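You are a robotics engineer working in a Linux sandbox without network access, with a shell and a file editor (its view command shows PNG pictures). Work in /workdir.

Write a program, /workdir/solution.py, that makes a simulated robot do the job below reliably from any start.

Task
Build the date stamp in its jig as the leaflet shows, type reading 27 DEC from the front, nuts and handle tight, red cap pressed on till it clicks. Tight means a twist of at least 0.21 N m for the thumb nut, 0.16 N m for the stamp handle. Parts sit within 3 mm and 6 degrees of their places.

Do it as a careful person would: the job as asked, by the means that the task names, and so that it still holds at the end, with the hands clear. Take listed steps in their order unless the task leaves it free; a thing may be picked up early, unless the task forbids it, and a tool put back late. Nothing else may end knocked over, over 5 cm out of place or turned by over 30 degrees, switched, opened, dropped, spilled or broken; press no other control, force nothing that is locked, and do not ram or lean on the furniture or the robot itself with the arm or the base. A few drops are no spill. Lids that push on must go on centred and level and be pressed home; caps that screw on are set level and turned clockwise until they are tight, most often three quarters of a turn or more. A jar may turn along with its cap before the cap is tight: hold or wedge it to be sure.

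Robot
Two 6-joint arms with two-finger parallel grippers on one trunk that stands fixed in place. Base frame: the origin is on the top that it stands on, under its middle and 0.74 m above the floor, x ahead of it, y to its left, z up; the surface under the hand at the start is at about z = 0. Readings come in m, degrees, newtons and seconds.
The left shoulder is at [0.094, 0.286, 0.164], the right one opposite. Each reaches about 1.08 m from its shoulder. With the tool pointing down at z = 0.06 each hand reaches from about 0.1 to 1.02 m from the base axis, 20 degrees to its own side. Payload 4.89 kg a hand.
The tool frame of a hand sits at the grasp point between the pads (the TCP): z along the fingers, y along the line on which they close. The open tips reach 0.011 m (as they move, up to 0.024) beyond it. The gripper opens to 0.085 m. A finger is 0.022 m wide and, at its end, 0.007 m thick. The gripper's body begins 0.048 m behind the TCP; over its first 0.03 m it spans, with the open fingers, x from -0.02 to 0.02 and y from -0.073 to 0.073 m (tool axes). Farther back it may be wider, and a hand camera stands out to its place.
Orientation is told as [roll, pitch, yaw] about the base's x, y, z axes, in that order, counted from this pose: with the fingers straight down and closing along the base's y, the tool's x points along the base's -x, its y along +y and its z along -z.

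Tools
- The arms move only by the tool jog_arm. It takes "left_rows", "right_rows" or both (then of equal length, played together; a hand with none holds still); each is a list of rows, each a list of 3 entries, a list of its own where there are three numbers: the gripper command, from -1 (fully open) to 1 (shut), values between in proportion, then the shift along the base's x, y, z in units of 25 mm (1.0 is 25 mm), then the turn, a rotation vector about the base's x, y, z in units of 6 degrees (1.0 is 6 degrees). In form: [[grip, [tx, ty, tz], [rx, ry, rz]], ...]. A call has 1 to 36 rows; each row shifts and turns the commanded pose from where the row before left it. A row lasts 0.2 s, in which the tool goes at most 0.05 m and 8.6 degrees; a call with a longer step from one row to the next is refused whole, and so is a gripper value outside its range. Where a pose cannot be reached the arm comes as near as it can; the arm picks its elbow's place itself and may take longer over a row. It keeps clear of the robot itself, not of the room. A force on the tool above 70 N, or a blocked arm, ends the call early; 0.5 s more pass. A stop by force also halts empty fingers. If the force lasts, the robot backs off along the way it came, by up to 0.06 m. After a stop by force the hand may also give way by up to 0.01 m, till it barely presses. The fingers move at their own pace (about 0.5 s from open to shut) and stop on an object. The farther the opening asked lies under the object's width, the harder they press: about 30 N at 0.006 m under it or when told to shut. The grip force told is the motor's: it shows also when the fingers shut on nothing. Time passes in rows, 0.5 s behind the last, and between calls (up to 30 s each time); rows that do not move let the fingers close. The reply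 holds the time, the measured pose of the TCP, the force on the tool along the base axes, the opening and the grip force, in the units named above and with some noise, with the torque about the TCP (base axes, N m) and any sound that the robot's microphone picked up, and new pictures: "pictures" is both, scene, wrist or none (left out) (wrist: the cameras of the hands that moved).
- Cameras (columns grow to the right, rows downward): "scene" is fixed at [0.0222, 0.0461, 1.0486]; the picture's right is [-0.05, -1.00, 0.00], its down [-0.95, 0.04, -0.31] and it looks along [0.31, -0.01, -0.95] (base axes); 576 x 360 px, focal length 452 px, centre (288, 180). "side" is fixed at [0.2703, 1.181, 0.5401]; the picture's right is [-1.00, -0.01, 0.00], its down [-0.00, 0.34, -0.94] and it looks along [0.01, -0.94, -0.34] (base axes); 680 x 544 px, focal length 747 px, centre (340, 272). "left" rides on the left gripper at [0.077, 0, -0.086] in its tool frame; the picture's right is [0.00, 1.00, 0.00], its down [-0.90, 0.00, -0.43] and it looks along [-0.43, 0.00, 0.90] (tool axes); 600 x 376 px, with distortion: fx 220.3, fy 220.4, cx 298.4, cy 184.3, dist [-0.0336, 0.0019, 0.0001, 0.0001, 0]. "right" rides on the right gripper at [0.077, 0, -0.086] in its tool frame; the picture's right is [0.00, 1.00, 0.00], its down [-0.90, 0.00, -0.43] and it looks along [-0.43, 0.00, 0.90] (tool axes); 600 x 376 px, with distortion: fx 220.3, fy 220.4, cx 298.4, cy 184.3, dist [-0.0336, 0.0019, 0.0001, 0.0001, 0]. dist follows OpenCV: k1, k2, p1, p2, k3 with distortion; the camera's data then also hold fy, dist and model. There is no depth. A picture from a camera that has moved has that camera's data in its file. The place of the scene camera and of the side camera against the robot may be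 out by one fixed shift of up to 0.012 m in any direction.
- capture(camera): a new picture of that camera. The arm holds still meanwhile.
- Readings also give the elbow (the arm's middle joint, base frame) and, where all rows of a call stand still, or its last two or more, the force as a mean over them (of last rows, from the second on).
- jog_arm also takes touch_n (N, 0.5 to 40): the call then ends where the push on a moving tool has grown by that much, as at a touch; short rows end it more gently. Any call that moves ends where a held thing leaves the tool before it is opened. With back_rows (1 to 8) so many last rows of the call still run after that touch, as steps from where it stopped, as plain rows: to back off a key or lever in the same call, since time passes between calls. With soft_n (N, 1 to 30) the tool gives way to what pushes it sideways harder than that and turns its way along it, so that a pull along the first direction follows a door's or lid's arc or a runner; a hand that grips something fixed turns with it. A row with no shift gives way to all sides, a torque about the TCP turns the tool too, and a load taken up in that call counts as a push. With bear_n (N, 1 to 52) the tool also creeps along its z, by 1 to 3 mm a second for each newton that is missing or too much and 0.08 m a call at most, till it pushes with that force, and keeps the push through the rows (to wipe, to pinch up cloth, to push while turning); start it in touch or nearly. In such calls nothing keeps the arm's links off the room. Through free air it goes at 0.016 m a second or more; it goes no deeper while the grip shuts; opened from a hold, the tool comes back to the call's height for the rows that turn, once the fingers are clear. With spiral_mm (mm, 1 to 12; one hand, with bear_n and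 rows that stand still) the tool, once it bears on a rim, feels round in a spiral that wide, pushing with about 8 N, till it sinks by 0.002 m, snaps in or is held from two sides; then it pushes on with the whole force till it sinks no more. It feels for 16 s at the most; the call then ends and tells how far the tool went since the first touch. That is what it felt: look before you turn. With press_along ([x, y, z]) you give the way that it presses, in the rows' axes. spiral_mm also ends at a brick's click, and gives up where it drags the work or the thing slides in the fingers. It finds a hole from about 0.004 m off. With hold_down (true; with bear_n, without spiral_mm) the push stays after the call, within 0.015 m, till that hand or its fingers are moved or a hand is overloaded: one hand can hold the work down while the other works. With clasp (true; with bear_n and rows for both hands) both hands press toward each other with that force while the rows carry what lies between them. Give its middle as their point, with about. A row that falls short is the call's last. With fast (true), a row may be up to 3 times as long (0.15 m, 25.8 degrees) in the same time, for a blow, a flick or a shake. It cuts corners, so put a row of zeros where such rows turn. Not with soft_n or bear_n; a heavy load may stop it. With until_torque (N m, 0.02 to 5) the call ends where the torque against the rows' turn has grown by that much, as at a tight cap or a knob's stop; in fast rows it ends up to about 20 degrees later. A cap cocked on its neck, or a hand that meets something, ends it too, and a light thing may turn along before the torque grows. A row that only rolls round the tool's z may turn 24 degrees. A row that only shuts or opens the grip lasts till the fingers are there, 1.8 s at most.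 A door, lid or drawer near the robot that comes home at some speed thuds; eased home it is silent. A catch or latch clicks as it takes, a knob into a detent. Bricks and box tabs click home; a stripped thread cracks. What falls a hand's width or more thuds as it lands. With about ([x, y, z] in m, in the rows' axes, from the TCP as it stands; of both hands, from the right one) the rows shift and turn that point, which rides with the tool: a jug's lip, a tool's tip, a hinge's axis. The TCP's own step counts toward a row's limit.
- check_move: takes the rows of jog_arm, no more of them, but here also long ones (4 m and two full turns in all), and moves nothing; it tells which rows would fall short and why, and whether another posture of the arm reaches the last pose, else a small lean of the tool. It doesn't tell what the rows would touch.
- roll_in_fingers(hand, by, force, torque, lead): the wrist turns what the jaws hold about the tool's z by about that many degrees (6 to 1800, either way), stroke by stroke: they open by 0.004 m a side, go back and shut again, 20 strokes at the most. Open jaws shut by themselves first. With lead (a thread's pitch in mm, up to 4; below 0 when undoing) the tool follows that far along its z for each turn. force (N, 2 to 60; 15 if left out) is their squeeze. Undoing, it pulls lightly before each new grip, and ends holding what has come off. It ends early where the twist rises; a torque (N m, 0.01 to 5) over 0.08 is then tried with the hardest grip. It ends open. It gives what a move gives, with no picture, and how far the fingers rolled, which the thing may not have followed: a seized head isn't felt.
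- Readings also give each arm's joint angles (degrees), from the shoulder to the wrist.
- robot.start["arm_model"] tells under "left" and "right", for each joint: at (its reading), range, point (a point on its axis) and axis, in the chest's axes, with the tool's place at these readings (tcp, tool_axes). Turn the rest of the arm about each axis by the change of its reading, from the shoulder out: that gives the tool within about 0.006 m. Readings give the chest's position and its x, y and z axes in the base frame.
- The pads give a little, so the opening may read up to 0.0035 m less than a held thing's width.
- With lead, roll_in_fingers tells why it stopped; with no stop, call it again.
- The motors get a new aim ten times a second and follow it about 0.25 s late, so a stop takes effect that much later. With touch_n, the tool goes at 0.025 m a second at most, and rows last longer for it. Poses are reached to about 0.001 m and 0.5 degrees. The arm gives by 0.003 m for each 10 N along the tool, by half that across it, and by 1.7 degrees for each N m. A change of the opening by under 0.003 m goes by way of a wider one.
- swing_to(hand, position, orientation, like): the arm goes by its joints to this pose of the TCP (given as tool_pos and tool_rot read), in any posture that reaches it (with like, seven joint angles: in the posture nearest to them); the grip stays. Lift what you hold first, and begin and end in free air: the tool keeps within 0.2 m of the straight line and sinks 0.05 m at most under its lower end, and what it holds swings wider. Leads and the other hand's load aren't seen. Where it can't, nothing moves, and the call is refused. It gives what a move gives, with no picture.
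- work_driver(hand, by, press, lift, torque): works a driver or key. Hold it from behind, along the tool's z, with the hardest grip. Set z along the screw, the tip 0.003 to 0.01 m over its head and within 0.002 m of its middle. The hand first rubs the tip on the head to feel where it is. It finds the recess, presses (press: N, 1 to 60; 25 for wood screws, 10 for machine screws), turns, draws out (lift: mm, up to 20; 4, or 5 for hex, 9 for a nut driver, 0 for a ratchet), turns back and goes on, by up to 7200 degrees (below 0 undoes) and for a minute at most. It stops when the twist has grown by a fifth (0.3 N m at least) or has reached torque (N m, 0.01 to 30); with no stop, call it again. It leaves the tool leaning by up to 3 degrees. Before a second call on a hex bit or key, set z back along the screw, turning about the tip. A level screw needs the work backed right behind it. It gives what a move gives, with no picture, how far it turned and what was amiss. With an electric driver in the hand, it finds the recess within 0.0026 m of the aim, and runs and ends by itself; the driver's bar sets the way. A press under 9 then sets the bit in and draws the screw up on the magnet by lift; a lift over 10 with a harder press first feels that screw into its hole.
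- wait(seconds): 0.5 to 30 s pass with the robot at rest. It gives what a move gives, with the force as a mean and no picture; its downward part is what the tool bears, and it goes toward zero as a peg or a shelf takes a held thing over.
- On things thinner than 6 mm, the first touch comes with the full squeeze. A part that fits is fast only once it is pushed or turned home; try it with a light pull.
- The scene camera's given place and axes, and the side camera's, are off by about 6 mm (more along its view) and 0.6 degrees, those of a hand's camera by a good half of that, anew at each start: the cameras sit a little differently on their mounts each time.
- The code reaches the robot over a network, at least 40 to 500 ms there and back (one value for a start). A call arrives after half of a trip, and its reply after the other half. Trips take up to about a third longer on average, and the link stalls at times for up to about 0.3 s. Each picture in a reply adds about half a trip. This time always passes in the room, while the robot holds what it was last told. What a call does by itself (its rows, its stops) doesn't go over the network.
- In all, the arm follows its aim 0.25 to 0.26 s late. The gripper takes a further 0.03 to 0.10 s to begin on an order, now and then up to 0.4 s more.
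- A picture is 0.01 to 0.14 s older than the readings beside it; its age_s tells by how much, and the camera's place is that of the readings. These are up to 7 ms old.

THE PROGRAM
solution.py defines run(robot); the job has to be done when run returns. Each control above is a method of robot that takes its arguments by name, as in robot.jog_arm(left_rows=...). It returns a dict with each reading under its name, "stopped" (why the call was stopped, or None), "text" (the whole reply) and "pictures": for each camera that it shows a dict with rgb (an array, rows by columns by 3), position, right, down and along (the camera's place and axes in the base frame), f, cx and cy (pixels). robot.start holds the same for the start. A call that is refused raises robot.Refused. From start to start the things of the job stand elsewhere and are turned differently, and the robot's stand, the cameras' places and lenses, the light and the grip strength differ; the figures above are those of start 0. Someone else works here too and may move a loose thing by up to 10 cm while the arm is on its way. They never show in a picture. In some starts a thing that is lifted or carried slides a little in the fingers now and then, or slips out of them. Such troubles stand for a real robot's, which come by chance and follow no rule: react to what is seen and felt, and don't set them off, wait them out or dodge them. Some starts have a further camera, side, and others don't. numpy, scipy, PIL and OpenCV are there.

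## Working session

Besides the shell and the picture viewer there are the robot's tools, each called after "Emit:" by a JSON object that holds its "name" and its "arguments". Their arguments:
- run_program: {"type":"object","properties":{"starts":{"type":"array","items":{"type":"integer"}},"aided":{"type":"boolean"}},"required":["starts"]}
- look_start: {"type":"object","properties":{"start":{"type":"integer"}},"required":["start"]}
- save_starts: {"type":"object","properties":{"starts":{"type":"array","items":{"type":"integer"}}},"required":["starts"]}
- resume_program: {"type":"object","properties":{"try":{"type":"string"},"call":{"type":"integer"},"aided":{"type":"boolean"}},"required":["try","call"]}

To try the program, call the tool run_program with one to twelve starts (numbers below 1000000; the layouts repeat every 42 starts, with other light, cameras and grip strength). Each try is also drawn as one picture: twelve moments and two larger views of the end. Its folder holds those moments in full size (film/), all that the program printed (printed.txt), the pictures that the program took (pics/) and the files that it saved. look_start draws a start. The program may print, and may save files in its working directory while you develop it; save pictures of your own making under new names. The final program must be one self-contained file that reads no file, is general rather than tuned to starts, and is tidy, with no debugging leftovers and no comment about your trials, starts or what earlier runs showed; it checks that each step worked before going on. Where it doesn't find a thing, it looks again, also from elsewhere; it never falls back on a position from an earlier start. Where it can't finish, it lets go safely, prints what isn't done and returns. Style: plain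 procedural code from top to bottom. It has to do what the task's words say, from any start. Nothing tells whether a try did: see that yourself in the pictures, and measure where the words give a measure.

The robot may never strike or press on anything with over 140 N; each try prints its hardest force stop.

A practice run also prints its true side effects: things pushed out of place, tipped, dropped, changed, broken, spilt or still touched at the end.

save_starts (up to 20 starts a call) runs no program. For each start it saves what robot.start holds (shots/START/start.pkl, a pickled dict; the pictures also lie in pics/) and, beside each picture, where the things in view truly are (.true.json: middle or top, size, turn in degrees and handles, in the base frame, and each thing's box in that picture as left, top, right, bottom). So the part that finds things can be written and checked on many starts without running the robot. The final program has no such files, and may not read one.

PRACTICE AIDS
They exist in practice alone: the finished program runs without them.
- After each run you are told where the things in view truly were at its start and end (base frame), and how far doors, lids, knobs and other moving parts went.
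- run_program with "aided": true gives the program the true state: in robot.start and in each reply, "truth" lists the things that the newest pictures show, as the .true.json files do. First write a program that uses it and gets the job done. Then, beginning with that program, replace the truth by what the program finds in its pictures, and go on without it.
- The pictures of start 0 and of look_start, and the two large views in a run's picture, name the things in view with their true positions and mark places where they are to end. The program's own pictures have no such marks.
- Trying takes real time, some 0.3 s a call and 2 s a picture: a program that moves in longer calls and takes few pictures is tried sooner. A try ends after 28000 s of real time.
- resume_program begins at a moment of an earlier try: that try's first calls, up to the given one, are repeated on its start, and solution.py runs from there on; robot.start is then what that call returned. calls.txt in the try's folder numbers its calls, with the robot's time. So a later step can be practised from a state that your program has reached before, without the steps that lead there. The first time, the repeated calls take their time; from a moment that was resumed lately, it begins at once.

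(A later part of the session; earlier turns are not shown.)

```bash
cd /workdir && cat src/p60_find.py src/p70_look.py src/p80_grips.py
```

```text
# ---------------------------------------------------------------------------
# Finding everything on the table.
# ---------------------------------------------------------------------------

def best_oblong(image, step, wide, deep, yaws):
    """Where a map best shows an oblong with nothing round it: the match, the cell and the yaw."""
    half = int((np.hypot(wide, deep) / 2 + 16) / step)
    cells = np.stack(np.meshgrid(*[np.arange(-half, half + 1) * step] * 2, indexing="ij"), -1)
    best = (-np.inf, None, None)
    for yaw in yaws:
        outside = np.maximum(np.abs(cells @ heading(yaw)[:2]) - wide / 2, np.abs(cells @ heading(yaw + 90)[:2]) - deep / 2)
        inner, border = np.clip(0.5 - outside / step, 0, 1) * (outside > -22), (outside > step / 2) & (outside < 14)
        match = cv2.filter2D(image, -1, (inner / inner.sum() - 0.8 * border / border.sum()).astype(np.float32))
        if match.max() > best[0]:
            best = (match.max(), np.unravel_index(match.argmax(), match.shape), yaw)
    return best


def find_table(job, views):
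    """The table's side edges; the right one runs along a wall."""
    grid = table_grid(job, 0, 4)
    grid = grid[(grid[:, 0, 0] > 90) & (grid[:, 0, 0] < 400)]
    share = np.percentile(votes(views, grid, ["table"])[0], 85, axis=0) > 0.5
    runs = ndimage.label(ndimage.binary_closing(share, np.ones(15)))[0]
    span = grid[0, runs == np.bincount(runs[runs > 0]).argmax(), 1]
    job["table"].update(right=float(span.min()), left=float(span.max()))


def find_fixture(job, views, kind, wide, deep, height):
    grid = table_grid(job, height, 3)
    image = votes(views, grid, [COLOUR_OF[kind]] + ["cream"] * (kind == "case")).sum(0).astype(np.float32)
    image *= gaps(job["things"], grid.reshape(-1, 3) * (1, 1, 0) + 5 * UP).reshape(image.shape) > 4
    if kind == "leaflet":
        image = cv2.morphologyEx(image, cv2.MORPH_CLOSE, np.ones((5, 5)))
        image *= 1 - np.roll(image, int(deep / 3), 0)
    match, cell, yaw = best_oblong(image, 3, wide, deep, np.arange(-135, -44, 2.0))
    T = pose(grid[cell] * (1, 1, 0), UP * yaw)
    if kind == "leaflet":
        T = T @ pose((0, (193 - deep) / 2, 0))
    return [refine(views, thing(kind, T), [], STANDING, (3, 2, 1.5))] if match > 0.25 else []


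def find_shirt(job, views):
    """The cloth, as the cloud of the points that all views show green."""
    grid = np.stack([table_grid(job, z, 8) for z in range(4, 165, 10)])
    blobs = ndimage.label(votes(views, grid, ["green"], 1.5)[0] > 0.72)[0]
    if not blobs.any():
        return []
    cloud = grid[blobs == np.bincount(blobs[blobs > 0]).argmax()]
    middle = cloud.mean(0)
    return [thing("shirt", np.eye(4), {"pieces": [], "cloud": cKDTree(cloud), "middle": middle,
                                       "radius": np.linalg.norm(cloud - middle, axis=1).max()})]


def find_surroundings(job, views):
    """The table, the jig with its frame, and what else is not a part. The stamp is kept as far as it is built."""
    job["things"] = [item for item in job["things"] if item["fitted"]]
    if not job["things"]:
        find_table(job, views)
        for jig in find_fixture(job, views, "jig", 240, 84, 28):
            job["things"] = [dict(thing(kind, jig["pose"]), fitted=True) for kind in ("jig", "frame")]
    for kind, wide, deep, height in (("board", 230, 120, 8), ("case", 160, 110, 26), ("leaflet", 420, 18, 0)):
        job["things"] += find_fixture(job, views, kind, wide, deep, height)
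    for leaflet in all_of(job, "leaflet"):
        job["table"]["back"] = carry(leaflet["pose"], leaflet["shape"]["corners"])[:, 0].max() + 10
    job["things"] += find_shirt(job, views)


def best_views(views, place, count=6):
    """The views that show a place from nearest and most from above."""
    showing = [view for view in views if in_view(view, project(view, place + ring(12, 0, 4))).all()]
    rays = [camera(view)[:3, 3] - place for view in showing]
    return [showing[k] for k in np.argsort([np.linalg.norm(ray) / max(unit(ray)[2], 0.1) ** 2 for ray in rays])[:count]]


def open_ground(job, grid):
    """Which points are clear of the wall, the robot's feet and the leaflet, whose pictures show the parts too."""
    x, y, table = grid[..., 0], grid[..., 1], job["table"]
    clear = (np.hypot(x, y) > 60) & (x > 45) & (y > table["right"] + 12) & (y < table["left"] - 25)
    for shoulder in job["shoulder"].values():
        clear &= np.linalg.norm(grid[..., :2] - shoulder[:2], axis=-1) > 80
    for leaflet in all_of(job, "leaflet"):
        clear &= distance_to(leaflet["shape"], leaflet["pose"], grid.reshape(-1, 3)).reshape(clear.shape) > 8
    return clear


def colour_peaks(job, views, kind, heights, near=None):
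    """Places where the views agree on a part's colour, the clearest first."""
    grid = np.stack([table_grid(job, z, 4) for z in heights])
    if near is not None:
        grid = grid[:, np.abs(grid[0, :, 0, 0] - near[0]) < 130][:, :, np.abs(grid[0, 0, :, 1] - near[1]) < 130]
    vote = ndimage.gaussian_filter(votes(views, grid, [COLOUR_OF[kind]])[0], (0.6, 1.5, 1.5), mode="nearest")
    peaks = (vote == ndimage.maximum_filter(vote, (len(heights), 7, 7))) & (vote > 0.2)
    places = grid[peaks][np.argsort(-vote[peaks])].astype(float)
    return places[open_ground(job, places)]


def edge_map(views, grid):
    """The edges that the views agree on at the points of a grid, as the squares of their slopes along x and y."""
    total, count = np.zeros(grid.shape, np.float32), np.ones(grid.shape[:2] + (1,), np.float32)
    for view in views:
        spots = project(view, grid)
        seen = cv2.erode(in_view(view, spots).view(np.uint8), np.ones((3, 3), np.uint8))[..., None]
        dx, dy = np.gradient(sample(view["tone"], spots)[..., 0])
        total += seen * np.dstack([dx * dx, 2 * dx * dy, dy * dy]) / (dx * dx + dy * dy + 16)[..., None]
        count += seen
    return total / count


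def best_strip(job, views, height):
    """The place and yaw of the clearest strip of steel, of the plate's size, at a height."""
    grid = table_grid(job, height, 3)
    edges, steel = edge_map(views, grid), votes(views, grid, ["steel"])[0].astype(np.float32) * open_ground(job, grid)
    for frame in all_of(job, "frame") if height < 50 else ():
        steel *= (np.abs(carry(inverse(frame["pose"]), grid)[..., :2]) > (100, 30)).any(-1)
    cells = np.stack(np.meshgrid(*[np.arange(-105, 106, 3)] * 2, indexing="ij"), -1)
    best = (-np.inf, None, None)
    for yaw in np.arange(0, 180, 2.5):
        x, y, _ = heading(yaw)
        u, v = cells @ (x, y), cells @ (-y, x)
        lengthwise, crosswise = edges @ np.float32([y * y, -x * y, x * x]), edges @ np.float32([x * x, x * y, y * y])
        one_side, other_side, ends, inside = (cv2.filter2D(image, -1, np.float32(mask / mask.sum())) for image, mask in (
            (lengthwise, np.exp(-((v - 14) / 2.5) ** 2) * (abs(u) < 92)),
            (lengthwise, np.exp(-((v + 14) / 2.5) ** 2) * (abs(u) < 92)),
            (crosswise, np.exp(-((abs(u) - 95) / 3) ** 2) * (abs(v) < 13)), (steel, (abs(u) < 92) & (abs(v) < 12))))
        match = (np.minimum(one_side, other_side) + 0.4 * ends) * np.sqrt(np.maximum(inside, 0))
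        if match.max() > best[0]:
            best = (match.max(), grid[np.unravel_index(match.argmax(), match.shape)].astype(float), yaw)
    return best[1:]


def plate_turns(yaw):
    return [pose(turn=UP * (yaw + more)) @ pose(turn=(0, pitch, 0)) for more in (-2, 0, 2) for pitch in range(-20, 21, 4)]


def find_plate(job, views, things):
    """The best fit for the plate, at whatever height it lies."""
    fits = []
    for height in (8, 18, 30, 44, 62):
        place, yaw = best_strip(job, views, height)
        fits.append(locate(best_views(views, place) or views, "plate", things, [place + 2.5 * UP],
                           [plate_turns(yaw)], (5, 5, 7)))
        if fits[-1]["support"] > GOOD_SUPPORT["plate"]:
            break
    return max(fits, key=lambda item: item["support"])


def overlaps(item, things):
    """Whether a part would lie within another."""
    core = carry(item["pose"], [piece["corners"].mean(0) for piece in item["shape"]["pieces"]])
    return any(distance_to(other["shape"], other["pose"], core).min() < 1.5 for other in things
               if other["kind"] in PARTS)


HEIGHTS = {"handle": range(12, 85, 8), "cap": range(6, 50, 6), "nut": range(8, 70, 6), "block": range(10, 72, 6)}


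def find_parts(job, views, kind, count, things, near=None):
    """Up to so many parts of a kind, other than those among the known things."""
    if count == 0:
        return []
    if kind == "plate":
        return [item for item in [find_plate(job, views, things)] if item["support"] > LEAST_SUPPORT]
    found = []
    for place in colour_peaks(job, views, kind, HEIGHTS[kind], near)[:count + 10]:
        known = things + found
        showing = best_views(views, place)
        if len(showing) < 2 or gaps([item for item in known if item["kind"] in PARTS], place[None])[0] < 3:
            continue
        spans = (7, 7, 10) if kind == "handle" else (5, 5, 10) if kind == "block" else (5, 5, 5)
        ray = unit(sum(unit(camera(view)[:3, 3] - place) for view in showing))
        places = [place + ray * rise * spans[2] for rise in (0, -1.6, 1.6)]
        item = locate(showing, kind, known, places, WAYS_TO_LIE[kind][:2 if near is None else 3], spans)
        if item["support"] > LEAST_SUPPORT and not overlaps(item, known):
            found.append(item)
        if sum(item["support"] > GOOD_SUPPORT[kind] for item in found) == count:
            break
    return sorted(found, key=lambda item: -item["support"])[:count]


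# ---------------------------------------------------------------------------
# Looking about.
# ---------------------------------------------------------------------------

CAMERA_ON_HAND = (77.0, 0.0, -86.0)
# Places and pitches of the left tool from which its camera sees the table; the right one's are their mirror images.
LOOKOUTS = [((390, 400, 330), 0), ((340, 400, 262), 25), ((340, 210, 262), 25), ((330, 20, 262), 25),
            ((370, 130, 295), 0), ((435, 260, 315), 25)]


def look_round(job):
    """Views of the whole table from both hands; after the first round, from somewhat elsewhere."""
    views, stray = [], bool(job["grey"])
    for hand, side in SIDES.items():
        for (x, y, z), pitch in LOOKOUTS:
            aside, up, yaw = stray * job["chance"].uniform((-70, 0, -25), (70, 25, 25))
            if travel(job, hand, tool_at((x, side * y + aside, z + up), yaw, pitch)):
                views.append(take_view(job, hand))
    if not job["grey"]:
        find_grey(job, views)
    return [balance(job, view) for view in views]


def stations(place, T, offset):
    """Tool poses with a place at an offset in the tool's frame, or farther; the first are turned like T."""
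    yaw = np.degrees(np.arctan2(-T[0, 1], T[1, 1]))
    upright = [tool_at((0, 0, 0), yaw + more) for more in (0, 40, -40, 90, -90, 135, -135, 180)]
    leaning = [[pose(turn=lean * heading(way)) @ turn for turn in upright for way in range(0, 360, 45)] for lean in (25, 42)]
    for turns in [[T] + upright] + leaning:
        for farther, turn in product((0, 40, 90), turns):
            yield shifted(turn, place - carry(turn, np.add(offset, (0, 0, farther))))


def adds_a_side(station, place, views):
    """Whether the camera would see a place from above, and from another side than the views do."""
    ray = carry(station, CAMERA_ON_HAND) - place
    return angle(ray, UP) < 58 and all(angle(ray, camera(view)[:3, 3] - place) > 15 for view in views)


def look_at(job, hand, place, T, size=20.0, asides=(65, -65), views=()):
    """Adds views from several sides of something of a size at a place, with the tool turned like T if it can be."""
    views = list(views)
    for aside in asides:
        roomy = (station for station in stations(place, T, (20 + 0.25 * size, aside, 85 + 0.7 * size))
                 if adds_a_side(station, place, views)
                 and room(job, hand, [station], jaw_width(job, hand), job["things"]) > FREE_AIR)
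        if any(travel(job, hand, station) for station in islice(roomy, 4)):
            views.append(take_view(job, hand))
            T = tool(job, hand)
    return views


def look_closely(job, hand, item, T):
    """Views of a part from two sides, by the given hand or, where that cannot get there, by the other."""
    place, size = middle_of(item), item["shape"]["radius"]
    views = look_at(job, hand, place, T, size)
    if len(views) < 2:
        views = look_at(job, other_hand(hand), place, tool(job, other_hand(hand)), size, views=views)
    return views


def nearer_hand(place):
    return "left" if place[1] > 0 else "right"


def survey(job):
    """Finds the jig and everything round it. The first time, it also learns how the cameras sit."""
    known = bool(all_of(job, "jig"))
    for _ in range(3):
        views = look_round(job)
        find_surroundings(job, views)
        if all_of(job, "jig"):
            break
    else:
        raise Stuck("the jig is not in sight")
    if not known:
        jig = all_of(job, "jig")[0]
        for hand in reversed(SIDES):
            for yaw, aside in ((-90, 30), (0, 0), (90, -30)):
                place = carry(jig["pose"], (-45 * np.sign(yaw), 0, FRAME_TOP))
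                views += look_at(job, hand, place, tool_at(place, yaw), 50, [aside])
        calibrate(job, views)
    for kind in PARTS:
        job["things"] += find_parts(job, views, kind, PARTS[kind] - len(all_of(job, kind)), job["things"])


def search_near(job, kind, place):
    """Looks from high up for parts of a kind that have got elsewhere near a place."""
    place, hand = place * (1, 1, 0), nearer_hand(place)
    views = look_at(job, hand, place, tool_at(place), 200, (90, 0, -90))
    job["things"] += find_parts(job, views, kind, PARTS[kind] - len(all_of(job, kind)), job["things"], place)


def sight(job, item, views):
    """Fits a part anew, in whatever way it lies, to views from close by."""
    kind, things = item["kind"], others(job, item)
    yaw = np.degrees(np.arctan2(item["pose"][1, 0], item["pose"][0, 0]))
    ways = [plate_turns(yaw)] if kind == "plate" else WAYS_TO_LIE[kind]
    if len(views) > 1:
        fits = [fitted(views, item, things), locate(views, kind, things, [carry(item["pose"], CORES[kind])], ways, (7, 7, 7))]
        best = max(fits, key=lambda fit: fit["evidence"] * (1.03 if fit is fits[0] else 1))
        if best["support"] > LEAST_SUPPORT and not overlaps(best, things):
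            return item.update(best)
    raise Lost(f"the {kind} is not where it was")


def confirm(job, item, views):
    """Fits a part to the views once more, and makes sure that the newest shows it unmoved."""
    things = others(job, item)
    fit = fitted(views, item, things)
    newest = refine(views[-1:], fit, things, STANDING, (5, 3, 2, 1.5))
    if newest["support"] < LEAST_SUPPORT - 0.04 or np.linalg.norm(middle_of(newest) - middle_of(fit)) > 2.5:
        raise Lost(f"the {item['kind']} has moved")
    if item["kind"] in ROUND:
        fit["pose"] = pose_from_axes(fit["pose"][:3, 3], item["pose"][:3, 1], fit["pose"][:3, 2])
    item.update(fit)


def check_load(job, hand, view):
    """Finds from a hand's own view how far its load has slid toward the finger tips."""
    item, T = job["held"][hand], tool(job, hand)
    views, axes = [dict(view, free=free_of(view, finger_boxes(view["width"])[:1]))], block_diag(T[:3, :3], T[:3, :3])
    sliding = axes @ np.diag([1e6, 2, 0.02, 1e6, 1e6, 1e6]) @ axes.T
    fits = [refine(views, dict(item, pose=shifted(item["pose"], slide * T[:3, 2])), others(job, item), sliding, (3, 2, 1.5))
            for slide in range(-6, 13, 3)]
    slide = max((middle_of(max(fits, key=lambda fit: fit["evidence"])) - middle_of(item)) @ T[:3, 2], -item["slid"])
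    if abs(slide) > 2:
        item.update(in_hand=shifted(item["in_hand"], slide * UP), slid=item["slid"] + slide)
        follow_load(job, hand)


# ---------------------------------------------------------------------------
# Choosing a grip.
# ---------------------------------------------------------------------------

def hold(place, depth, widths, cost=0.0, turn=(0, 0, 0), slides=(0, 6, -6), floor=-np.inf, lifts=True):
    """A place on a part that the pads can hold: how far the tips reach past it, its width by the way of closing,
    how far off their middle it may lie, the height on the part that the tips must stay above, and whether
    the part can be lifted by it without swinging."""
    return {"pose": pose(place, turn), "depth": depth, "widths": widths, "cost": cost, "slides": slides,
            "floor": floor, "lifts": lifts}


def all_round(width):
    return dict.fromkeys(range(0, 360, 20), width)


AWKWARD = 6.0    # the cost of a grip that serves only to put the part somewhere better
HOLDS = {"block": [hold((0, 0, 30), 6, {0: 24, 90: 20, 180: 24, 270: 20}),
                   hold((0, 0, 20), 6, {0: 40, 180: 40}, AWKWARD, turn=(90, 0, 0))],
         "plate": [hold((x, 0, 4), 2.5, {0: 28, 180: 28}, abs(x) / 15) for x in (0, 20, -20)]
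         + [hold((0, 0, 13), 3.5, all_round(8), AWKWARD, slides=(0, 5, -5, 9, -9), floor=9.4)]
         + [hold((x, 0, 4), 2.5, {0: 28, 180: 28}, AWKWARD, lifts=False) for x in (50, -50, 70, -70, 86, -86)],
         "nut": [hold((0, 0, 10.3), 4.8, all_round(27.6))],
         "handle": [hold((0, 0, 55), 10, all_round(33.6))],
         "cap": [hold((0, 0, 6.5), 4, all_round(31.4))]}
# The turns about its own axis in which a part may sit on its seat.
SPINS = {"block": (0,), "plate": (0, 180), "nut": range(0, 360, 24), "handle": range(0, 360, 24), "cap": range(0, 360, 24)}
# How high above its seat a part first meets what it goes into or onto.
ENTRY = {"block": 20.0, "plate": 22.0, "nut": 14.0, "handle": 13.0, "cap": 6.0}
# A thread's pitch, how high above the seat it takes, and the twist in N m to which it is tightened.
THREADS = {"nut": {"pitch": 1.0, "run": 6.1, "twist": 0.28}, "handle": {"pitch": 1.25, "run": 4.9, "twist": 0.22}}
# A nut that is tightened alone tips the plate up. So each stops this far short till both are on.
NUT_SLACK = 0.8
STEEPEST = 58.0    # how far the tool may lean from straight down
HOVER = 65.0


def seat_pose(seat):
    return seat["base"]["pose"] @ pose(seat["place"])


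@lru_cache
def grips(kind):
    """The ways to hold a part, as poses of the tool in the part's frame. Plain ones serve to fit it."""
    leans = [0] + [way * lean for lean in (12, 24, 35, 45, 55, 70, 90, 110, 125, 135, 150, 180) for way in (1, -1)]
    found = []
    for part in HOLDS[kind]:
        for (spin, width), lean, slide, share in product(part["widths"].items(), leans, part["slides"], (1, 0.55, 0.1)):
            tips = part["pose"] @ pose(turn=UP * spin) @ pose(turn=(0, lean, 0)) @ DOWN @ pose((slide, 0, share * part["depth"]))
            if (slide and not lean) or tips[2, 3] - 11 * abs(tips[2, 0]) < part["floor"]:
                continue
            plain = lean == 0 and share > 0.5 and part["cost"] < AWKWARD
            found.append({"pose": backed(tips, tip_reach(width)), "width": width, "plain": plain, "lifts": part["lifts"],
                          "cost": part["cost"] + AWKWARD * (not plain and part["cost"] < AWKWARD) + abs(lean) / 20
                          + abs(slide) / 8 + 3 * (1 - share) + 2 * (width < part["widths"][0])})
    return found


def seat_tools(job, hand, kind, grip, width, seat, things):
    """The poses of the tool, roomy enough and in the order of its roll, that put a part so held on its seat."""
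    rises = (0, 12, ENTRY[kind] + 35)
    tools = [seat_pose(seat) @ pose(turn=UP * spin) @ grip for spin in SPINS[kind]]
    tools = [T for T in tools if angle(T[:3, 2], -UP) < (4 if len(tools) > 2 else 9)
             and room(job, hand, [shifted(T, UP * rise) for rise in rises], width + 10, things) > 0.8]
    return sorted(tools, key=lambda T: posture(job, hand, T)["roll"])


def resting_pose(item, grip, width):
    """The best way to put down a part so held: upright, or on its side, or as it lies now.
    Gives how often it must be put down in all till it stands, and the pose."""
    cloud, extra = hand_cloud(round(width + 10))
    tilt = angle(item["pose"][:3, 2], UP)
    ways = [(1, np.eye(4))] + [(2, pose(turn=grip[:3, 1] * quarter)) for quarter in (90, -90) if tilt > 110]
    for stages, P in ways + [(2 + (tilt > 110), item["pose"])] * int(tilt > 60):
        P = shifted(P, -UP * carry(P, item["shape"]["corners"])[:, 2].min())
        if angle((P @ grip)[:3, 2], -UP) < STEEPEST and (carry(P @ grip, cloud)[:, 2] - extra).min() > 1.2:
            return stages, P
    return np.inf, None


def opening_for(job, hand, T, width, things):
    """How wide the jaws may open to come at a grip, and a cost for how tight it is; or None."""
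    if room(job, hand, [T, shifted(T, 15 * UP), shifted(T, 35 * UP)], width, things) < 2.5:
        return None
    if room(job, hand, [backed(T, HOVER)], IDLE_WIDTH, things) < FREE_AIR / 2 + 1:
        return None
    for cost, spare, needed in ((0, 18, 7.0), (0.7, 16, 4.0), (2, 12, 3.0), (4, 8, 2.0)):
        if (room(job, hand, [T], width + spare, things) > 2
                and room(job, hand, [backed(T, back) for back in (5, 15, 30, 48)], width + spare, things) > needed):
            return width + spare, cost
    return None


def is_barred(job, hand, T):
    return any(hand == barred and np.allclose(T[:3, :3], B[:3, :3], atol=0.15) and np.allclose(T[:3, 3], B[:3, 3], atol=8)
               for barred, B in job["barred"])


def plan_grip(job, item, seat, things, most=3):
    """The best grip on a part, or None. It serves to fit the part, or else to put it down so many times at most."""
    choices, turned = [], {hand: tool(job, hand)[:3, :3] for hand in SIDES}
    for grip in grips(item["kind"]):
        T = item["pose"] @ grip["pose"]
        if T[2, 2] < -np.cos(np.radians(STEEPEST)) and (grip["plain"] or most):
            for hand, side in SIDES.items():
                swing = (3 - np.trace(T[:3, :3].T @ turned[hand])) / 4
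                far_side = np.clip(-side * T[1, 3] / 100, -0.3, 1.5)
                choices.append((grip["cost"] + 3 * (1 + T[2, 2]) + 0.6 * swing + far_side, hand, grip, T))
    best = {"cost": np.inf}
    for cost, hand, grip, T in sorted(choices, key=lambda choice: choice[0]):
        if cost > best["cost"]:
            break
        if is_barred(job, hand, T) or not in_reach(job, hand, T):
            continue
        direct = grip["plain"] and bool(seat_tools(job, hand, item["kind"], grip["pose"], grip["width"], seat, things))
        stages = 0 if direct else resting_pose(item, grip["pose"], grip["width"])[0]
        if not grip["lifts"]:
            stages = stages + 2 if item["pose"][2, 3] < 3 else np.inf
        cost += AWKWARD * (stages - (not grip["plain"]))
        opening = opening_for(job, hand, T, grip["width"], things) if stages <= most and cost < best["cost"] else None
        if opening is not None and cost + opening[1] < best["cost"]:
            best = dict(grip, hand=hand, tool=T, opening=opening[0], direct=direct, cost=cost + opening[1])
    return best if "hand" in best else None


def free_spots(job, hand, item, seat):
    """Poses of the tool that put the part in its hand on the open table, where it can then be taken in a better way."""
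    things, grip = others(job, item), inverse(item["in_hand"])
    stages, P = resting_pose(dict(item, pose=item["found"]), item["grip"], item["width"])
    if P is None:
        return
    spots = table_grid(job, 0, 25).reshape(-1, 3).astype(float)
    spots = spots[(spots[:, 0] > 130) & (spots[:, 1] > job["table"]["right"] + 130) & (spots[:, 1] < job["table"]["left"] - 130)]
    gap = gaps(things, spots + 8 * UP, -np.inf)
    cost = np.linalg.norm(spots - middle_of(item), axis=1) - 4 * np.minimum(gap, 80) + np.abs(spots[:, 0] - 330)
    for spot in spots[gap > 40][np.argsort(cost[gap > 40])][:150]:
        stands = [pose(spot, UP * yaw) @ shifted(P, -carry(P, item["shape"]["middle"]) * (1, 1, 0)) for yaw in range(0, 360, 30)]
        for stand in sorted(stands, key=lambda S: np.linalg.norm(turn_between(tool(job, hand), S @ grip))):
            T = stand @ grip
            if (gaps(things, carry(stand, item["shape"]["points"]), -np.inf).min() > 22
                    and room(job, hand, [shifted(T, 12 * UP), shifted(T, 45 * UP), backed(T, 50)], item["width"] + 12, things) > 11
                    and plan_grip(job, dict(item, pose=stand), seat, things, stages - 1)):
                yield T
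                break


def way_to_drag(job, hand, item, seat):
    """Poses of the tool that slide the part in its hand over the table, well into where it can be lifted; or None."""
    here, things, grip = tool(job, hand), others(job, item), item["in_hand"]
    rim = carry(grip, item["shape"]["points"][::2])
    least = min(8.0, gaps(things, carry(here, rim), -np.inf).min() - 1)
    for turn, far, way in product((0, 15, -15, 35, -35), range(60, 250, 30), range(0, 360, 10)):
        poses = line(here, nudged(here, np.concatenate([far * heading(way), turn * UP]), here[:3, 3]), 10)
        if (all(in_reach(job, hand, T) and gaps(things, carry(T, rim), -np.inf).min() > least for T in poses[::-1])
                and room(job, hand, poses + [backed(poses[-1], 50)], item["width"] + 8, things) > 1.5
                and all(plan_grip(job, dict(item, pose=T @ grip), seat, things, 1) for T in (poses[-4], poses[-1]))):
            return poses
    return None
```

```bash
cd /workdir && cat src/p90_work.py; cat layer.py; cat build.py
```

```text
# ---------------------------------------------------------------------------
# Handling the parts.
# ---------------------------------------------------------------------------

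def withdraw(job, hand):
    """Draws an empty hand back along its fingers till it is in free air."""
    here, width = tool(job, hand), jaw_width(job, hand)
    for back in range(0, 101, 10):
        if room(job, hand, [backed(here, back)], max(width, IDLE_WIDTH), job["things"]) > FREE_AIR + 6:
            break
        if not in_reach(job, hand, backed(here, back + 10)):
            break
    if back:
        move_to(job, hand, backed(here, back), 12)
    if abs(job["width"][hand] - IDLE_WIDTH) > 3:
        set_jaws(job, hand, IDLE_WIDTH)


def release(job, hand, item):
    job["held"][hand] = None
    set_jaws(job, hand, item["width"] + 10)


def squeeze(job, hand, item, opening):
    """Shuts the jaws, and makes sure that they hold something as wide as the part."""
    set_jaws(job, hand, 0.0)
    if not -4 < jaw_width(job, hand) - item["width"] < 2.5:
        set_jaws(job, hand, opening)
        raise Lost(f"the fingers missed the {item['kind']}")


def may_be(item, sign):
    """Whether a part may be the one with a sign. A block that stands and was seen from close by must show it."""
    if sign is None or item["sign"] == sign:
        return True
    return item["match"] < 0.8 if item["pose"][2, 2] < 0.9 else item["match"] < 0.7 and not item.get("seen")


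def inspect(job, item, seat):
    """Looks closely at a part, if it can with the hand that is to take it. Gives the views."""
    plan = plan_grip(job, item, seat, others(job, item))
    hand = plan["hand"] if plan else nearer_hand(middle_of(item))
    views = look_closely(job, hand, item, plan["tool"] if plan else tool(job, hand))
    sight(job, item, views)
    item["seen"] = True
    return views


def hover_over(job, item, seat):
    """Brings a hand to the start of the best grip on a part that it can get to. Gives the plan."""
    for _ in range(6):
        plan = plan_grip(job, item, seat, others(job, item))
        if plan is None:
            break
        if travel(job, plan["hand"], backed(plan["tool"], HOVER), [plan["tool"], shifted(plan["tool"], 35 * UP)]):
            return plan
        job["barred"].append((plan["hand"], plan["tool"]))
    raise Lost(f"no hand gets at the {item['kind']}")


def grasp(job, item, seat, views):
    """Takes hold of a part that the views show. Gives the plan that it followed, or None."""
    plan = hover_over(job, item, seat)
    hand = plan["hand"]
    set_jaws(job, hand, plan["opening"])
    confirm(job, item, views + [take_view(job, hand)])
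    T = item["pose"] @ plan["pose"]
    if np.linalg.norm(turn_between(plan["tool"], T)) > 10 or not may_be(item, seat["sign"]):
        return None
    move_to(job, hand, backed(T, 45))
    if move_to(job, hand, T, 5, touch_n=6):
        settle(job, hand, T, 0.8)
    elif np.linalg.norm(tool(job, hand)[:3, 3] - T[:3, 3]) < 3:
        move_to(job, hand, backed(tool(job, hand), 1.5))
    else:
        job["barred"].append((hand, T))
        raise Lost(f"the fingers met something on the way to the {item['kind']}")
    item.update(width=plan["width"], grip=plan["pose"], found=item["pose"], slid=0.0)
    squeeze(job, hand, item, plan["opening"])
    miss = carry(inverse(tool(job, hand)), T[:3, 3])
    item["in_hand"] = shifted(inverse(plan["pose"]), miss * (1, 0, 1))
    job["held"][hand] = item
    return plan


def set_down(job, hand, seat):
    """Puts what a hand holds on the open table, so that it can be taken in a better way; or else back."""
    item = job["held"][hand]
    spots = islice(free_spots(job, hand, item, seat), 6)
    goal = next((T for T in spots if travel(job, hand, shifted(T, 45 * UP), [T])), None)
    if goal is None:
        goal = item["found"] @ inverse(item["in_hand"])
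        job["barred"].append((hand, goal))
        if not travel(job, hand, shifted(goal, 35 * UP), [goal]):
            raise Stuck(f"there is no place to put the {item['kind']} down")
    move_to(job, hand, shifted(goal, 22 * UP), 8)
    move_to(job, hand, shifted(goal, -6 * UP), 2, touch_n=4)
    release(job, hand, item)
    withdraw(job, hand)


def drag(job, hand, seat):
    """Slides what a hand holds by one end to where it can be taken in the middle."""
    item = job["held"][hand]
    poses = way_to_drag(job, hand, item, seat)
    if poses is None:
        job["barred"].append((hand, tool(job, hand)))
    else:
        move(job, hand, [shifted(T, 0.7 * UP) for T in poses], touch_n=8)
    job["held"][hand] = None
    set_jaws(job, hand, item["width"] + 8)
    withdraw(job, hand)


def offset_from(item, seat):
    """How far a part is beside its seat and above it, and by how much it is turned from how it should sit."""
    local = inverse(seat_pose(seat)) @ item["pose"]
    turned = angle(local[:3, 2], UP)
    if len(SPINS[item["kind"]]) <= 2:
        turned = min(np.linalg.norm(turn_between(pose(turn=UP * spin), local)) for spin in SPINS[item["kind"]])
    return np.hypot(*local[:2, 3]), local[2, 3], turned


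def started(item, seat):
    """Whether a part has gone well into or onto its seat."""
    beside, above, turned = offset_from(item, seat)
    return beside < 3.5 and turned < 8 and above < {"nut": 10.0, "handle": 9.0, "cap": 4.0}.get(item["kind"], 8.0)


def first_tool(job, hand, kind, tools):
    """Of the tool's poses at a seat, the one with the longest way to turn on for a screw, else the handiest."""
    rolls = np.array([posture(job, hand, T)["roll"] for T in tools])
    if kind not in THREADS:
        return tools[np.abs(rolls - posture(job, hand, tool(job, hand))["roll"] / 2).argmin()]
    runs = np.concatenate([[0], np.cumsum(np.diff(rolls) > 30)])
    return tools[np.flatnonzero(runs == np.bincount(runs).argmax())[-1]]


def aim_at_seat(job, hand, seat):
    """Looks at the load and the seat together. Gives the tool's pose that unites them, or None."""
    item, base, view = job["held"][hand], seat["base"], take_view(job, hand)
    check_load(job, hand, view)
    base["pose"] = refine([view], base, others(job, base), FIRM, (2.5, 2, 1.5))["pose"]
    tools = seat_tools(job, hand, item["kind"], inverse(item["in_hand"]), item["width"], seat, others(job, item))
    return next((T for T in tools if np.linalg.norm(turn_between(tool(job, hand), T)) < 11), None)


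def lower_onto(job, hand, seat):
    """Carries a part to its seat and lowers it till it rests there. Tells whether it does."""
    item = job["held"][hand]
    entry = ENTRY[item["kind"]]
    tools = seat_tools(job, hand, item["kind"], inverse(item["in_hand"]), item["width"], seat, others(job, item))
    goal = first_tool(job, hand, item["kind"], tools) if tools else None
    if goal is None or not travel(job, hand, shifted(goal, UP * (entry + 35)), [goal]):
        return False
    for attempt in range(4):
        for _ in range(1 if attempt else 2):
            goal = aim_at_seat(job, hand, seat)
            if goal is None:
                move_by(job, hand, 30 * UP)
                return False
            goal = shifted(goal, bool(attempt) * job["chance"].normal(size=3) * (0.4, 0.4, 0))
            move_to(job, hand, shifted(goal, UP * (entry + 5)), 5, touch_n=6)
            settle(job, hand, shifted(goal, UP * (entry + 5)), 0.55)
        depth = -UP * (entry + 8)
        move_by(job, hand, depth, 2, touch_n=8 if item["kind"] in ("block", "plate") else 4)
        if not started(item, seat) and offset_from(item, seat)[1] > entry - 4:
            move(job, hand, [tool(job, hand)] * 3, bear_n=8, spiral_mm=3)
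        if started(item, seat):
            return True
        move_by(job, hand, UP * max(0, entry + 8 - offset_from(item, seat)[1]), 5)
    move_by(job, hand, 30 * UP)
    return False


def free_roll(job, hand, item, T, way):
    """How far the tool can roll from T, clockwise from above or against it."""
    things, turn = others(job, item), 0
    while turn < 300 and room(job, hand, [T @ pose(turn=UP * way * (turn + 12))], item["width"] + 12, things) > 2.5:
        turn += 12
    return turn


def run_down(job, plan, seat, depth):
    """Turns a nut or the handle so far down its thread, stroke by stroke, or till it is snug."""
    hand = plan["hand"]
    item, here = job["held"][hand], tool(job, hand)
    pitch, above = THREADS[item["kind"]]["pitch"], offset_from(item, seat)[1]
    seated = pose_from_axes(seat_pose(seat)[:3, 3] + UP * plan["pose"][2, 3], here[:3, 1], -UP)
    forth, back = (free_roll(job, hand, item, seated, way) for way in (1, -1))
    stroke, step, to_go, pivot = forth, 8, 360 * depth / pitch, item["pose"][:3, 3]
    while to_go > 0:
        here, stroke = tool(job, hand), min(stroke, to_go)
        turns = np.linspace(0, stroke, int(stroke / step) + 2)[1:]
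        poses = [nudged(here, np.array([0, 0, -pitch * turn / 360, 0, 0, -turn]), pivot) for turn in turns]
        snug = not move(job, hand, poses, until_torque=0.08)
        to_go, above = to_go - stroke, above - pitch * stroke / 360
        if snug or to_go <= 0:
            break
        job["held"][hand] = None
        set_jaws(job, hand, item["width"] + 10)
        lowered = shifted(seated, UP * max(above, 0))
        move(job, hand, [lowered @ pose(turn=UP * turn) for turn in np.linspace(forth, -back, (forth + back) // 22 + 2)])
        squeeze(job, hand, item, item["width"] + 10)
        stroke, step, pivot = max(forth + back, 24), 12, tool(job, hand)[:3, 3]


def tighten(job, plan, item, seat):
    """Screws a nut or the handle home, and lets go of it. Tells whether it took the full twist."""
    hand, thread = plan["hand"], THREADS[item["kind"]]
    run_down(job, plan, seat, offset_from(item, seat)[1] + 2.5 * thread["pitch"])
    job["held"][hand], job["width"][hand] = None, item["width"] + 10
    for _ in range(2):
        job["reading"] = job["robot"].roll_in_fingers(hand=hand, by=540, lead=thread["pitch"], torque=thread["twist"])
        if "torque asked for" in str(job["reading"]["stopped"]):
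            return True
    return False


def press_home(job, hand):
    """Presses the cap down till it clicks. Tells whether it did."""
    for options in ({"bear_n": 16}, {"bear_n": 24, "spiral_mm": 2}):
        if "snap" in job["heard"] or "click" in job["heard"]:
            break
        move(job, hand, [tool(job, hand)] * 8, **options)
    return "snap" in job["heard"] or "click" in job["heard"]


def sits_right(job, item, seat, views):
    """Whether the views show a part on its seat. A nut that is not yet tight may stand a little higher."""
    things, spins = others(job, item), [seat_pose(seat) @ pose(turn=UP * spin) for spin in SPINS[item["kind"]]]
    seated = dict(item, pose=min(spins, key=lambda T: np.linalg.norm(turn_between(item["pose"], T))))
    fit = max((refine(views, seated, things, LEVEL, reaches) for reaches in ((2, 1.5, 1.5), (6, 4, 3, 2, 1.5))),
              key=lambda fit: fit["evidence"])
    if seat["sign"] is not None:
        fit = read_sign(views, fit, things)
    beside, above, turned = offset_from(fit, seat)
    if len(views) < 2 or fit["support"] < LEAST_SUPPORT or fit["sign"] != seat["sign"]:
        return False
    slack = NUT_SLACK * (item["kind"] == "nut" and not seat.get("tighten"))
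    right = beside < 2.5 and -2.2 < above < 2.2 + slack and turned < 5
    item["pose"] = shifted(fit["pose"], -above * UP) if right and not slack else fit["pose"]
    return right


def place_part(job, item, seat):
    """One attempt to get a part onto its seat, or at least into a better place. Tells whether it is fitted."""
    kind, views = item["kind"], inspect(job, item, seat)
    if kind not in ROUND and started(item, seat) and sits_right(job, item, seat, views):
        return True
    plan = grasp(job, item, seat, views) if may_be(item, seat["sign"]) else None
    if plan is None:
        return False
    hand, fast, job["heard"] = plan["hand"], True, ""
    if not plan["lifts"]:
        drag(job, hand, seat)
        return False
    if not (plan["plain"] and started(item, seat)):
        move_by(job, hand, 35 * UP, 5, touch_n=15)
        if not (plan["direct"] and lower_onto(job, hand, seat)):
            set_down(job, hand, seat)
            return False
    elif kind not in THREADS:
        move_by(job, hand, -8 * UP, 1, touch_n=4)
    if kind == "cap":
        fast = press_home(job, hand)
    elif kind == "handle" or seat.get("tighten"):
        fast = tighten(job, plan, item, seat)
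    elif kind == "nut":
        run_down(job, plan, seat, min(offset_from(item, seat)[1], THREADS[kind]["run"]) - NUT_SLACK)
    release(job, hand, item)
    item["pose"] = shifted(item["pose"], -UP * offset_from(item, seat)[1])
    withdraw(job, hand)
    return sits_right(job, item, seat, look_closely(job, hand, item, tool(job, hand))) and fast


def choose(job, seat):
    """The loose part that is likeliest to be the right one for a seat, or None."""
    loose = [item for item in all_of(job, seat["kind"]) if not item["fitted"] and may_be(item, seat["sign"])]
    if seat["sign"] is not None:
        return max(loose, key=lambda item: item["matches"][seat["sign"]], default=None)
    return min(loose, key=lambda item: (not started(item, seat), item.get("attempts", 0) // 3, -round(item["pose"][2, 2], 1),
                                        np.linalg.norm(middle_of(item) - seat_pose(seat)[:3, 3])), default=None)


def install(job, seat):
    """Finds the part for a seat and fits it there. When it is lost, it is looked for nearby, then everywhere."""
    losses = 0
    for _ in range(16):
        item = choose(job, seat)
        if item is None:
            survey(job)
            continue
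        item["attempts"] = item.get("attempts", 0) + 1
        try:
            item["fitted"] = place_part(job, item, seat)
        except Lost as lost:
            print(f"{seat['name']}: {lost}; looking again")
            for hand in SIDES:
                withdraw(job, hand)
            job["things"], losses = others(job, item), losses + 1
            if losses % 2:
                search_near(job, item["kind"], middle_of(item))
            else:
                survey(job)
        if item["fitted"]:
            seat["part"], job["barred"] = item, []
            return
    raise Stuck(f"the {seat['name']} " + ("would not go to its place" if item else "is not in sight"))


def check_type(job, seats):
    """Reads the whole line of type from the front, and sets again any block that is amiss."""
    frame = seats[0]["base"]
    for _ in range(3):
        place = carry(frame["pose"], (0, 0, 50))
        hand = max(SIDES, key=lambda hand: np.linalg.norm(tool(job, hand)[:3, 3] - parking(hand)[:3, 3]))
        views = look_at(job, hand, place, tool_at(place), 40, (50, -50))
        amiss = [seat for seat in seats if not sits_right(job, seat["part"], seat, views)]
        if not amiss:
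            return
        for seat in amiss:
            seat.pop("part")["fitted"] = False
            install(job, seat)
    raise Stuck("the type does not stay in its pockets")


def tighten_nuts(job, seats):
    """Tightens both nuts, the higher one first, and then that one again."""
    first, second = sorted(seats, key=lambda seat: -offset_from(seat["part"], seat)[1])
    for seat in (first, second, first):
        seat["tighten"], seat.pop("part")["fitted"] = True, False
        install(job, seat)


def let_go(job):
    """Puts down whatever is still in a hand, and takes the hands away."""
    for hand in SIDES:
        try:
            if job["held"][hand] is not None:
                move_by(job, hand, -UP * job["held"][hand]["pose"][2, 3], 5, touch_n=4)
                release(job, hand, job["held"][hand])
        except Lost as lost:
            print(lost)
        withdraw(job, hand)
    for hand in SIDES:
        try:
            park(job, hand)
        except Stuck as stuck:
            print(stuck)


# The stamp in the leaflet's order: what each step is called, its part and sign, what that goes on, and where on it.
STEPS = ([(f"type block {sign}", "block", sign, "frame", (x, 0, 14)) for sign, x in TYPE.items()]
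         + [("top plate", "plate", None, "frame", (0, 0, 54))]
         + [(f"{side} thumb nut", "nut", None, "frame", (x, 0, 62)) for side, x in zip(("left", "right"), POSTS)]
         + [("handle", "handle", None, "plate", (0, 0, 8)), ("red cap", "cap", None, "handle", (0, 0, 67))])


def take_step(job, seats, seat):
    """Finishes what a part will cover or rest on, and fits the part."""
    if seat["kind"] == "plate":
        check_type(job, [other for other in seats if other["kind"] == "block"])
    if seat["kind"] == "handle":
        tighten_nuts(job, [other for other in seats if other["kind"] == "nut"])
    seat["base"] = next(item for item in all_of(job, seat["on"]) if item["fitted"])
    install(job, seat)
    print(f"{seat['name']}: fitted")


def run(robot):
    job = new_job(robot)
    seats = [dict(zip(("name", "kind", "sign", "on", "place"), step)) for step in STEPS]
    try:
        clear_the_view(job)
        survey(job)
        for seat in seats:
            take_step(job, seats, seat)
    except (Stuck, robot.Refused) as trouble:
        print(f"Stopped: {trouble}. Not done: {', '.join(seat['name'] for seat in seats if 'part' not in seat)}.")
    let_go(job)
# ---- development layer: logging only ----
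import pickle as _pk, time as _tm, traceback as _tb, os as _os
np.set_printoptions(suppress=True, precision=1, linewidth=200)
_L = {'calls': 0, 'truth': [], 'views': [], 'job': None, 't0': _tm.time(), 'states': []}
def _kind(n):
    for k in ('block','plate','nut','cap','handle','jig','frame','case','board','leaflet','shirt'):
        if k in n: return k
_F = open('log.txt', 'w')
def _p(*a): print('[%d %.0fs]' % (_L['calls'], _L['job']['reading']['t'] if _L['job'] else 0), *a, flush=True, file=_F)
def _err(it):
    c = [t for t in _L['truth'] if _kind(t['name']) == it['kind']]
    if not c: return ''
    m = middle_of(it); t = min(c, key=lambda t: np.linalg.norm(np.array(t['centre']) * 1000 - m))
    o = ' ERR %s tilt %s' % (m - np.array(t['centre']) * 1000, t.get('tilt'))
    if it['kind'] in ('block', 'plate', 'frame'): o += ' dyaw %.1f' % ((np.degrees(np.arctan2(it['pose'][1, 0], it['pose'][0, 0])) - t['yaw'] + 90) % 180 - 90)
    return o
def _d(it):
    return '%s%s at %s tilt %.0f s%.2f%s' % (it['kind'], it['sign'] or '', middle_of(it), angle(it['pose'][:3, 2], UP), it.get('support', 0), ' m%.2f' % it['match'] if 'match' in it else '')
class _R:
    def __init__(s, r): s._r = r; s.start = r.start; s.Refused = r.Refused
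    def __getattr__(s, n):
        def f(**k):
            _L['calls'] += 1
            try: r = getattr(s._r, n)(**k)
            except s._r.Refused as e:
                _p('REFUSED', n, str(e)[:200]); raise
            if n == 'capture' and r.get('truth'): _L['truth'] = r['truth']['things'] if isinstance(r['truth'], dict) else r['truth']
            if n == 'check_move':
                if 'fall short' in r['text']: _p('   short:', r['text'][:160].replace('\n', ' '))
            elif r.get('stopped') or r.get('heard') or 'out of reach' in r['text']:
                h = k.get('hand') or k.get('camera') or ('left' if 'left_rows' in k else 'right')
                _p('   stop', n, {a: b for a, b in k.items() if 'rows' not in a}, str(r.get('stopped'))[:75], 'heard', r.get('heard'), 'F', r[h + '_contact_force'], 'Tz', r[h + '_ft_torque'][2], 'z %.1f' % (1000 * r[h + '_tool_pos'][2]), 'OOR' * ('out of reach' in r['text']), r.get('fingers rolled', ''))
            return r
        return f
def _slim(job):
    return _pk.dumps({k: v for k, v in job.items() if k != 'robot'} | {'things': [dict(t, shape=None if t['kind'] in SHAPES else t['shape']) for t in job['things']], 'held': None,
        'held_i': {h: next((i for i, t in enumerate(job['things']) if t is v), None) for h, v in job['held'].items()}, 'reading': {k: v for k, v in job['reading'].items() if k not in ('pictures', 'truth')}})
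def _wrap(name, after=None, before=None):
    f = globals()[name]
    def g(*a, **k):
        t = _tm.process_time()
        if before: before(*a, **k)
        try: r = f(*a, **k)
        except (Lost, Stuck) as e:
            _p(name, 'raised', e); raise
        if after: after(r, _tm.process_time() - t, *a, **k)
        return r
    globals()[name] = g
def _a_view(r, dt, job, hand):
    _L['views'].append({k: v for k, v in r.items() if k in ('hand', 'told', 'focal', 'centre', 'warp', 'tool', 'width')} | {'png': cv2.imencode('.png', r['rgb'])[1], 'truth': _L['truth'], 'call': _L['calls'], 'job': _slim(job)})
    r['n'] = len(_L['views']) - 1
_wrap('take_view', _a_view)
def _a_job(r, dt, robot): _L['job'] = r
_wrap('new_job', _a_job)
def _a_survey(r, dt, job):
    keep = _L['truth']; _L['truth'] = list({(t['name'], tuple(t['centre'])): t for v in _L['views'][-18:] for t in v['truth']}.values())
    _p('survey cpu %.0f' % dt, {k: round(v) for k, v in job['table'].items()}, 'views', len(_L['views']))
    for it in job['things']:
        if it['kind'] != 'shirt': _p('      ', _d(it), _err(it))
    _L['truth'] = keep
_wrap('survey', _a_survey)
_wrap('calibrate', lambda r, dt, job, v: _p('calibrate %.2f n=%d' % (r, len(v)), [(m[:3, 3], turn_between(np.eye(4), m)) for m in job['mount'].values()]))
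_wrap('search_near', lambda r, dt, job, kind, p: _p('search_near cpu %.0f' % dt, p, [_d(it) for it in all_of(job, kind) if not it['fitted'] and np.linalg.norm(middle_of(it) - p) < 200]))
_wrap('sight', lambda r, dt, job, it, v: _p(' sight v%s' % [x.get('n') for x in v], _d(it), _err(it), 'cpu %.1f' % dt))
_wrap('confirm', lambda r, dt, job, it, v: _p(' confirm', _d(it), _err(it)))
def _a_plan(r, dt, job, it, seat, things, most=3):
    if most == 3: _p(' plan cpu %.1f' % dt, r and '%s direct=%s plain=%s w%.0f open%.0f cost%.1f lean %.0f roll %.0f grip %s' % (r['hand'], r['direct'], r['plain'], r['width'], r['opening'], r['cost'], angle(r['tool'][:3, 2], -UP), posture(job, r['hand'], r['tool'])['roll'], r['pose'][:3, 3]))
_wrap('plan_grip', _a_plan)
def _a_grasp(r, dt, job, it, seat, views): _p(' grasp', r and 'width %.1f in_hand %s' % (jaw_width(job, r['hand']), it['in_hand'][:3, 3]))
_wrap('grasp', _a_grasp)
def _b_load(job, hand, view): _L['ih'] = job['held'][hand]['in_hand']
def _a_load(r, dt, job, hand, view):
    it = job['held'][hand]; m = it['shape']['middle']
    _p('  load v%d' % view['n'], 'shift', carry(it['in_hand'], m) - carry(_L['ih'], m), 'turn', turn_between(_L['ih'], it['in_hand']), _err(it), 'Fz', job['reading'][hand + '_contact_force'][2])
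_wrap('check_load', _a_load, _b_load)
_wrap('aim_at_seat', lambda r, dt, job, hand, seat: _p('  aim', None if r is None else r[:3, 3] - tool(job, hand)[:3, 3], 'base', seat['base']['pose'][:3, 3], _err(seat['base'])))
def _b_settle(job, hand, goal, within): _L['sc'] = _L['calls']
_wrap('settle', lambda r, dt, job, hand, goal, within: _p('  settle n%d' % (_L['calls'] - _L['sc']), tool(job, hand)[:3, 3] - goal[:3, 3], turn_between(goal, tool(job, hand))), _b_settle)
_wrap('started', lambda r, dt, it, seat: offset_from(it, seat)[0] < 10 and _p('  started', r, np.array(offset_from(it, seat))))
_wrap('lower_onto', lambda r, dt, *a: _p(' lower_onto', r))
_wrap('free_roll', lambda r, dt, job, hand, it, T, way: _p('  free_roll', way, r, 'roll %.0f' % posture(job, hand, T)['roll'], job['reading'][hand + '_joint angles'][-1]))
_wrap('tighten', lambda r, dt, *a: _p(' tighten', r))
_wrap('run_down', lambda r, dt, job, plan, seat, depth: _p(' run_down %.1f' % depth, 'z %.1f' % tool(job, plan['hand'])[2, 3]))
_wrap('press_home', lambda r, dt, *a: _p(' press_home', r))
_wrap('set_down', lambda r, dt, job, hand, seat: _p(' set_down', tool(job, hand)[:3, 3], 'cpu %.1f' % dt))
def _b_sits(job, it, seat, views): _L['of'] = offset_from; _L['offs'] = []; globals()['offset_from'] = lambda *a: (_L['offs'].append(_L['of'](*a)), _L['offs'][-1])[1]
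def _a_sits(r, dt, job, it, seat, views): globals()['offset_from'] = _L['of']; _p(' sits_right v%s' % [x.get('n') for x in views], r, np.array(_L['offs'][-1]), _err(it))
_wrap('sits_right', _a_sits, _b_sits)
_wrap('route_to', lambda r, dt, job, hand, goal, *a: (r is None or dt > 3) and _p('   route', hand, goal[:3, 3], r and len(r), 'cpu %.1f' % dt))
def _b_step(job, seats, seat):
    _p('==== step', seat['name'], 'real %.0f cpu %.0f' % (_tm.time() - _L['t0'], _tm.process_time()))
    ix = lambda v: next(i for i, t in enumerate(job['things']) if t is v)
    _L['states'].append((seat['name'], _L['calls'], _slim(job), [{k: ix(v) if k in ('base', 'part') else v for k, v in s.items()} for s in seats])); _save()
_wrap('take_step', None, _b_step)
_wrap('install', None, lambda job, seat: _p('== install', seat['name']))
def _save(): _pk.dump({'views': _L['views'], 'states': _L['states']}, open('log.pkl', 'wb'))
def _restore(job, blob):
    st = _pk.loads(blob); st['things'] = [dict(t, shape=SHAPES.get(t['kind'], t['shape'])) for t in st['things']]
    st['held'] = {h: None if i is None else st['things'][i] for h, i in st.pop('held_i').items()}
    job.update({k: v for k, v in st.items() if k not in ('reading', 'parked')}); return job
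_run = run
def run(robot):
    try:
        if RESUME:
            name, calls, blob, seats = [s for s in _pk.load(open('/workdir/runs/%s/log.pkl' % RESUME[0], 'rb'))['states'] if s[1] == int(RESUME[1])][0]
            robot.start.setdefault('arm_model', _pk.load(open('/workdir/shots/0/start.pkl', 'rb'))['arm_model'])
            robot.start.setdefault('chest position', [0.0001, 0.0, 0.1641])
            job = _restore(new_job(_R(robot)), blob); _L['calls'] = calls
            seats = [{k: job['things'][v] if k in ('base', 'part') else v for k, v in s.items()} for s in seats]
            first = [s['name'] for s in seats].index(name)
            if len(RESUME) > 2: exec(open('/workdir/' + RESUME[2]).read(), globals() | locals())
            else:
                try:
                    for seat in seats[first:]: take_step(job, seats, seat)
                except Stuck as e: print('Stopped', e)
                let_go(job)
        else: _run(_R(robot))
    except Exception: print(_tb.format_exc())
    import resource; _p('END real %.0f cpu %.0f rss %d' % (_tm.time() - _L['t0'], _tm.process_time(), resource.getrusage(0).ru_maxrss // 1000)); _save()
import sys,glob
src=''.join(open(f).read() for f in sorted(glob.glob('/workdir/src/p*.py')))
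if len(sys.argv)>1 and sys.argv[1]=='final': open('/workdir/solution.py','w').write(src)
else: open('/workdir/solution.py','w').write(src+'\n\nRESUME=%r\n'%(sys.argv[2:] if len(sys.argv)>2 else None)+open('/workdir/layer.py').read())
compile(open('/workdir/solution.py').read(),'s','exec'); print(len(src.splitlines()),'lines')
```

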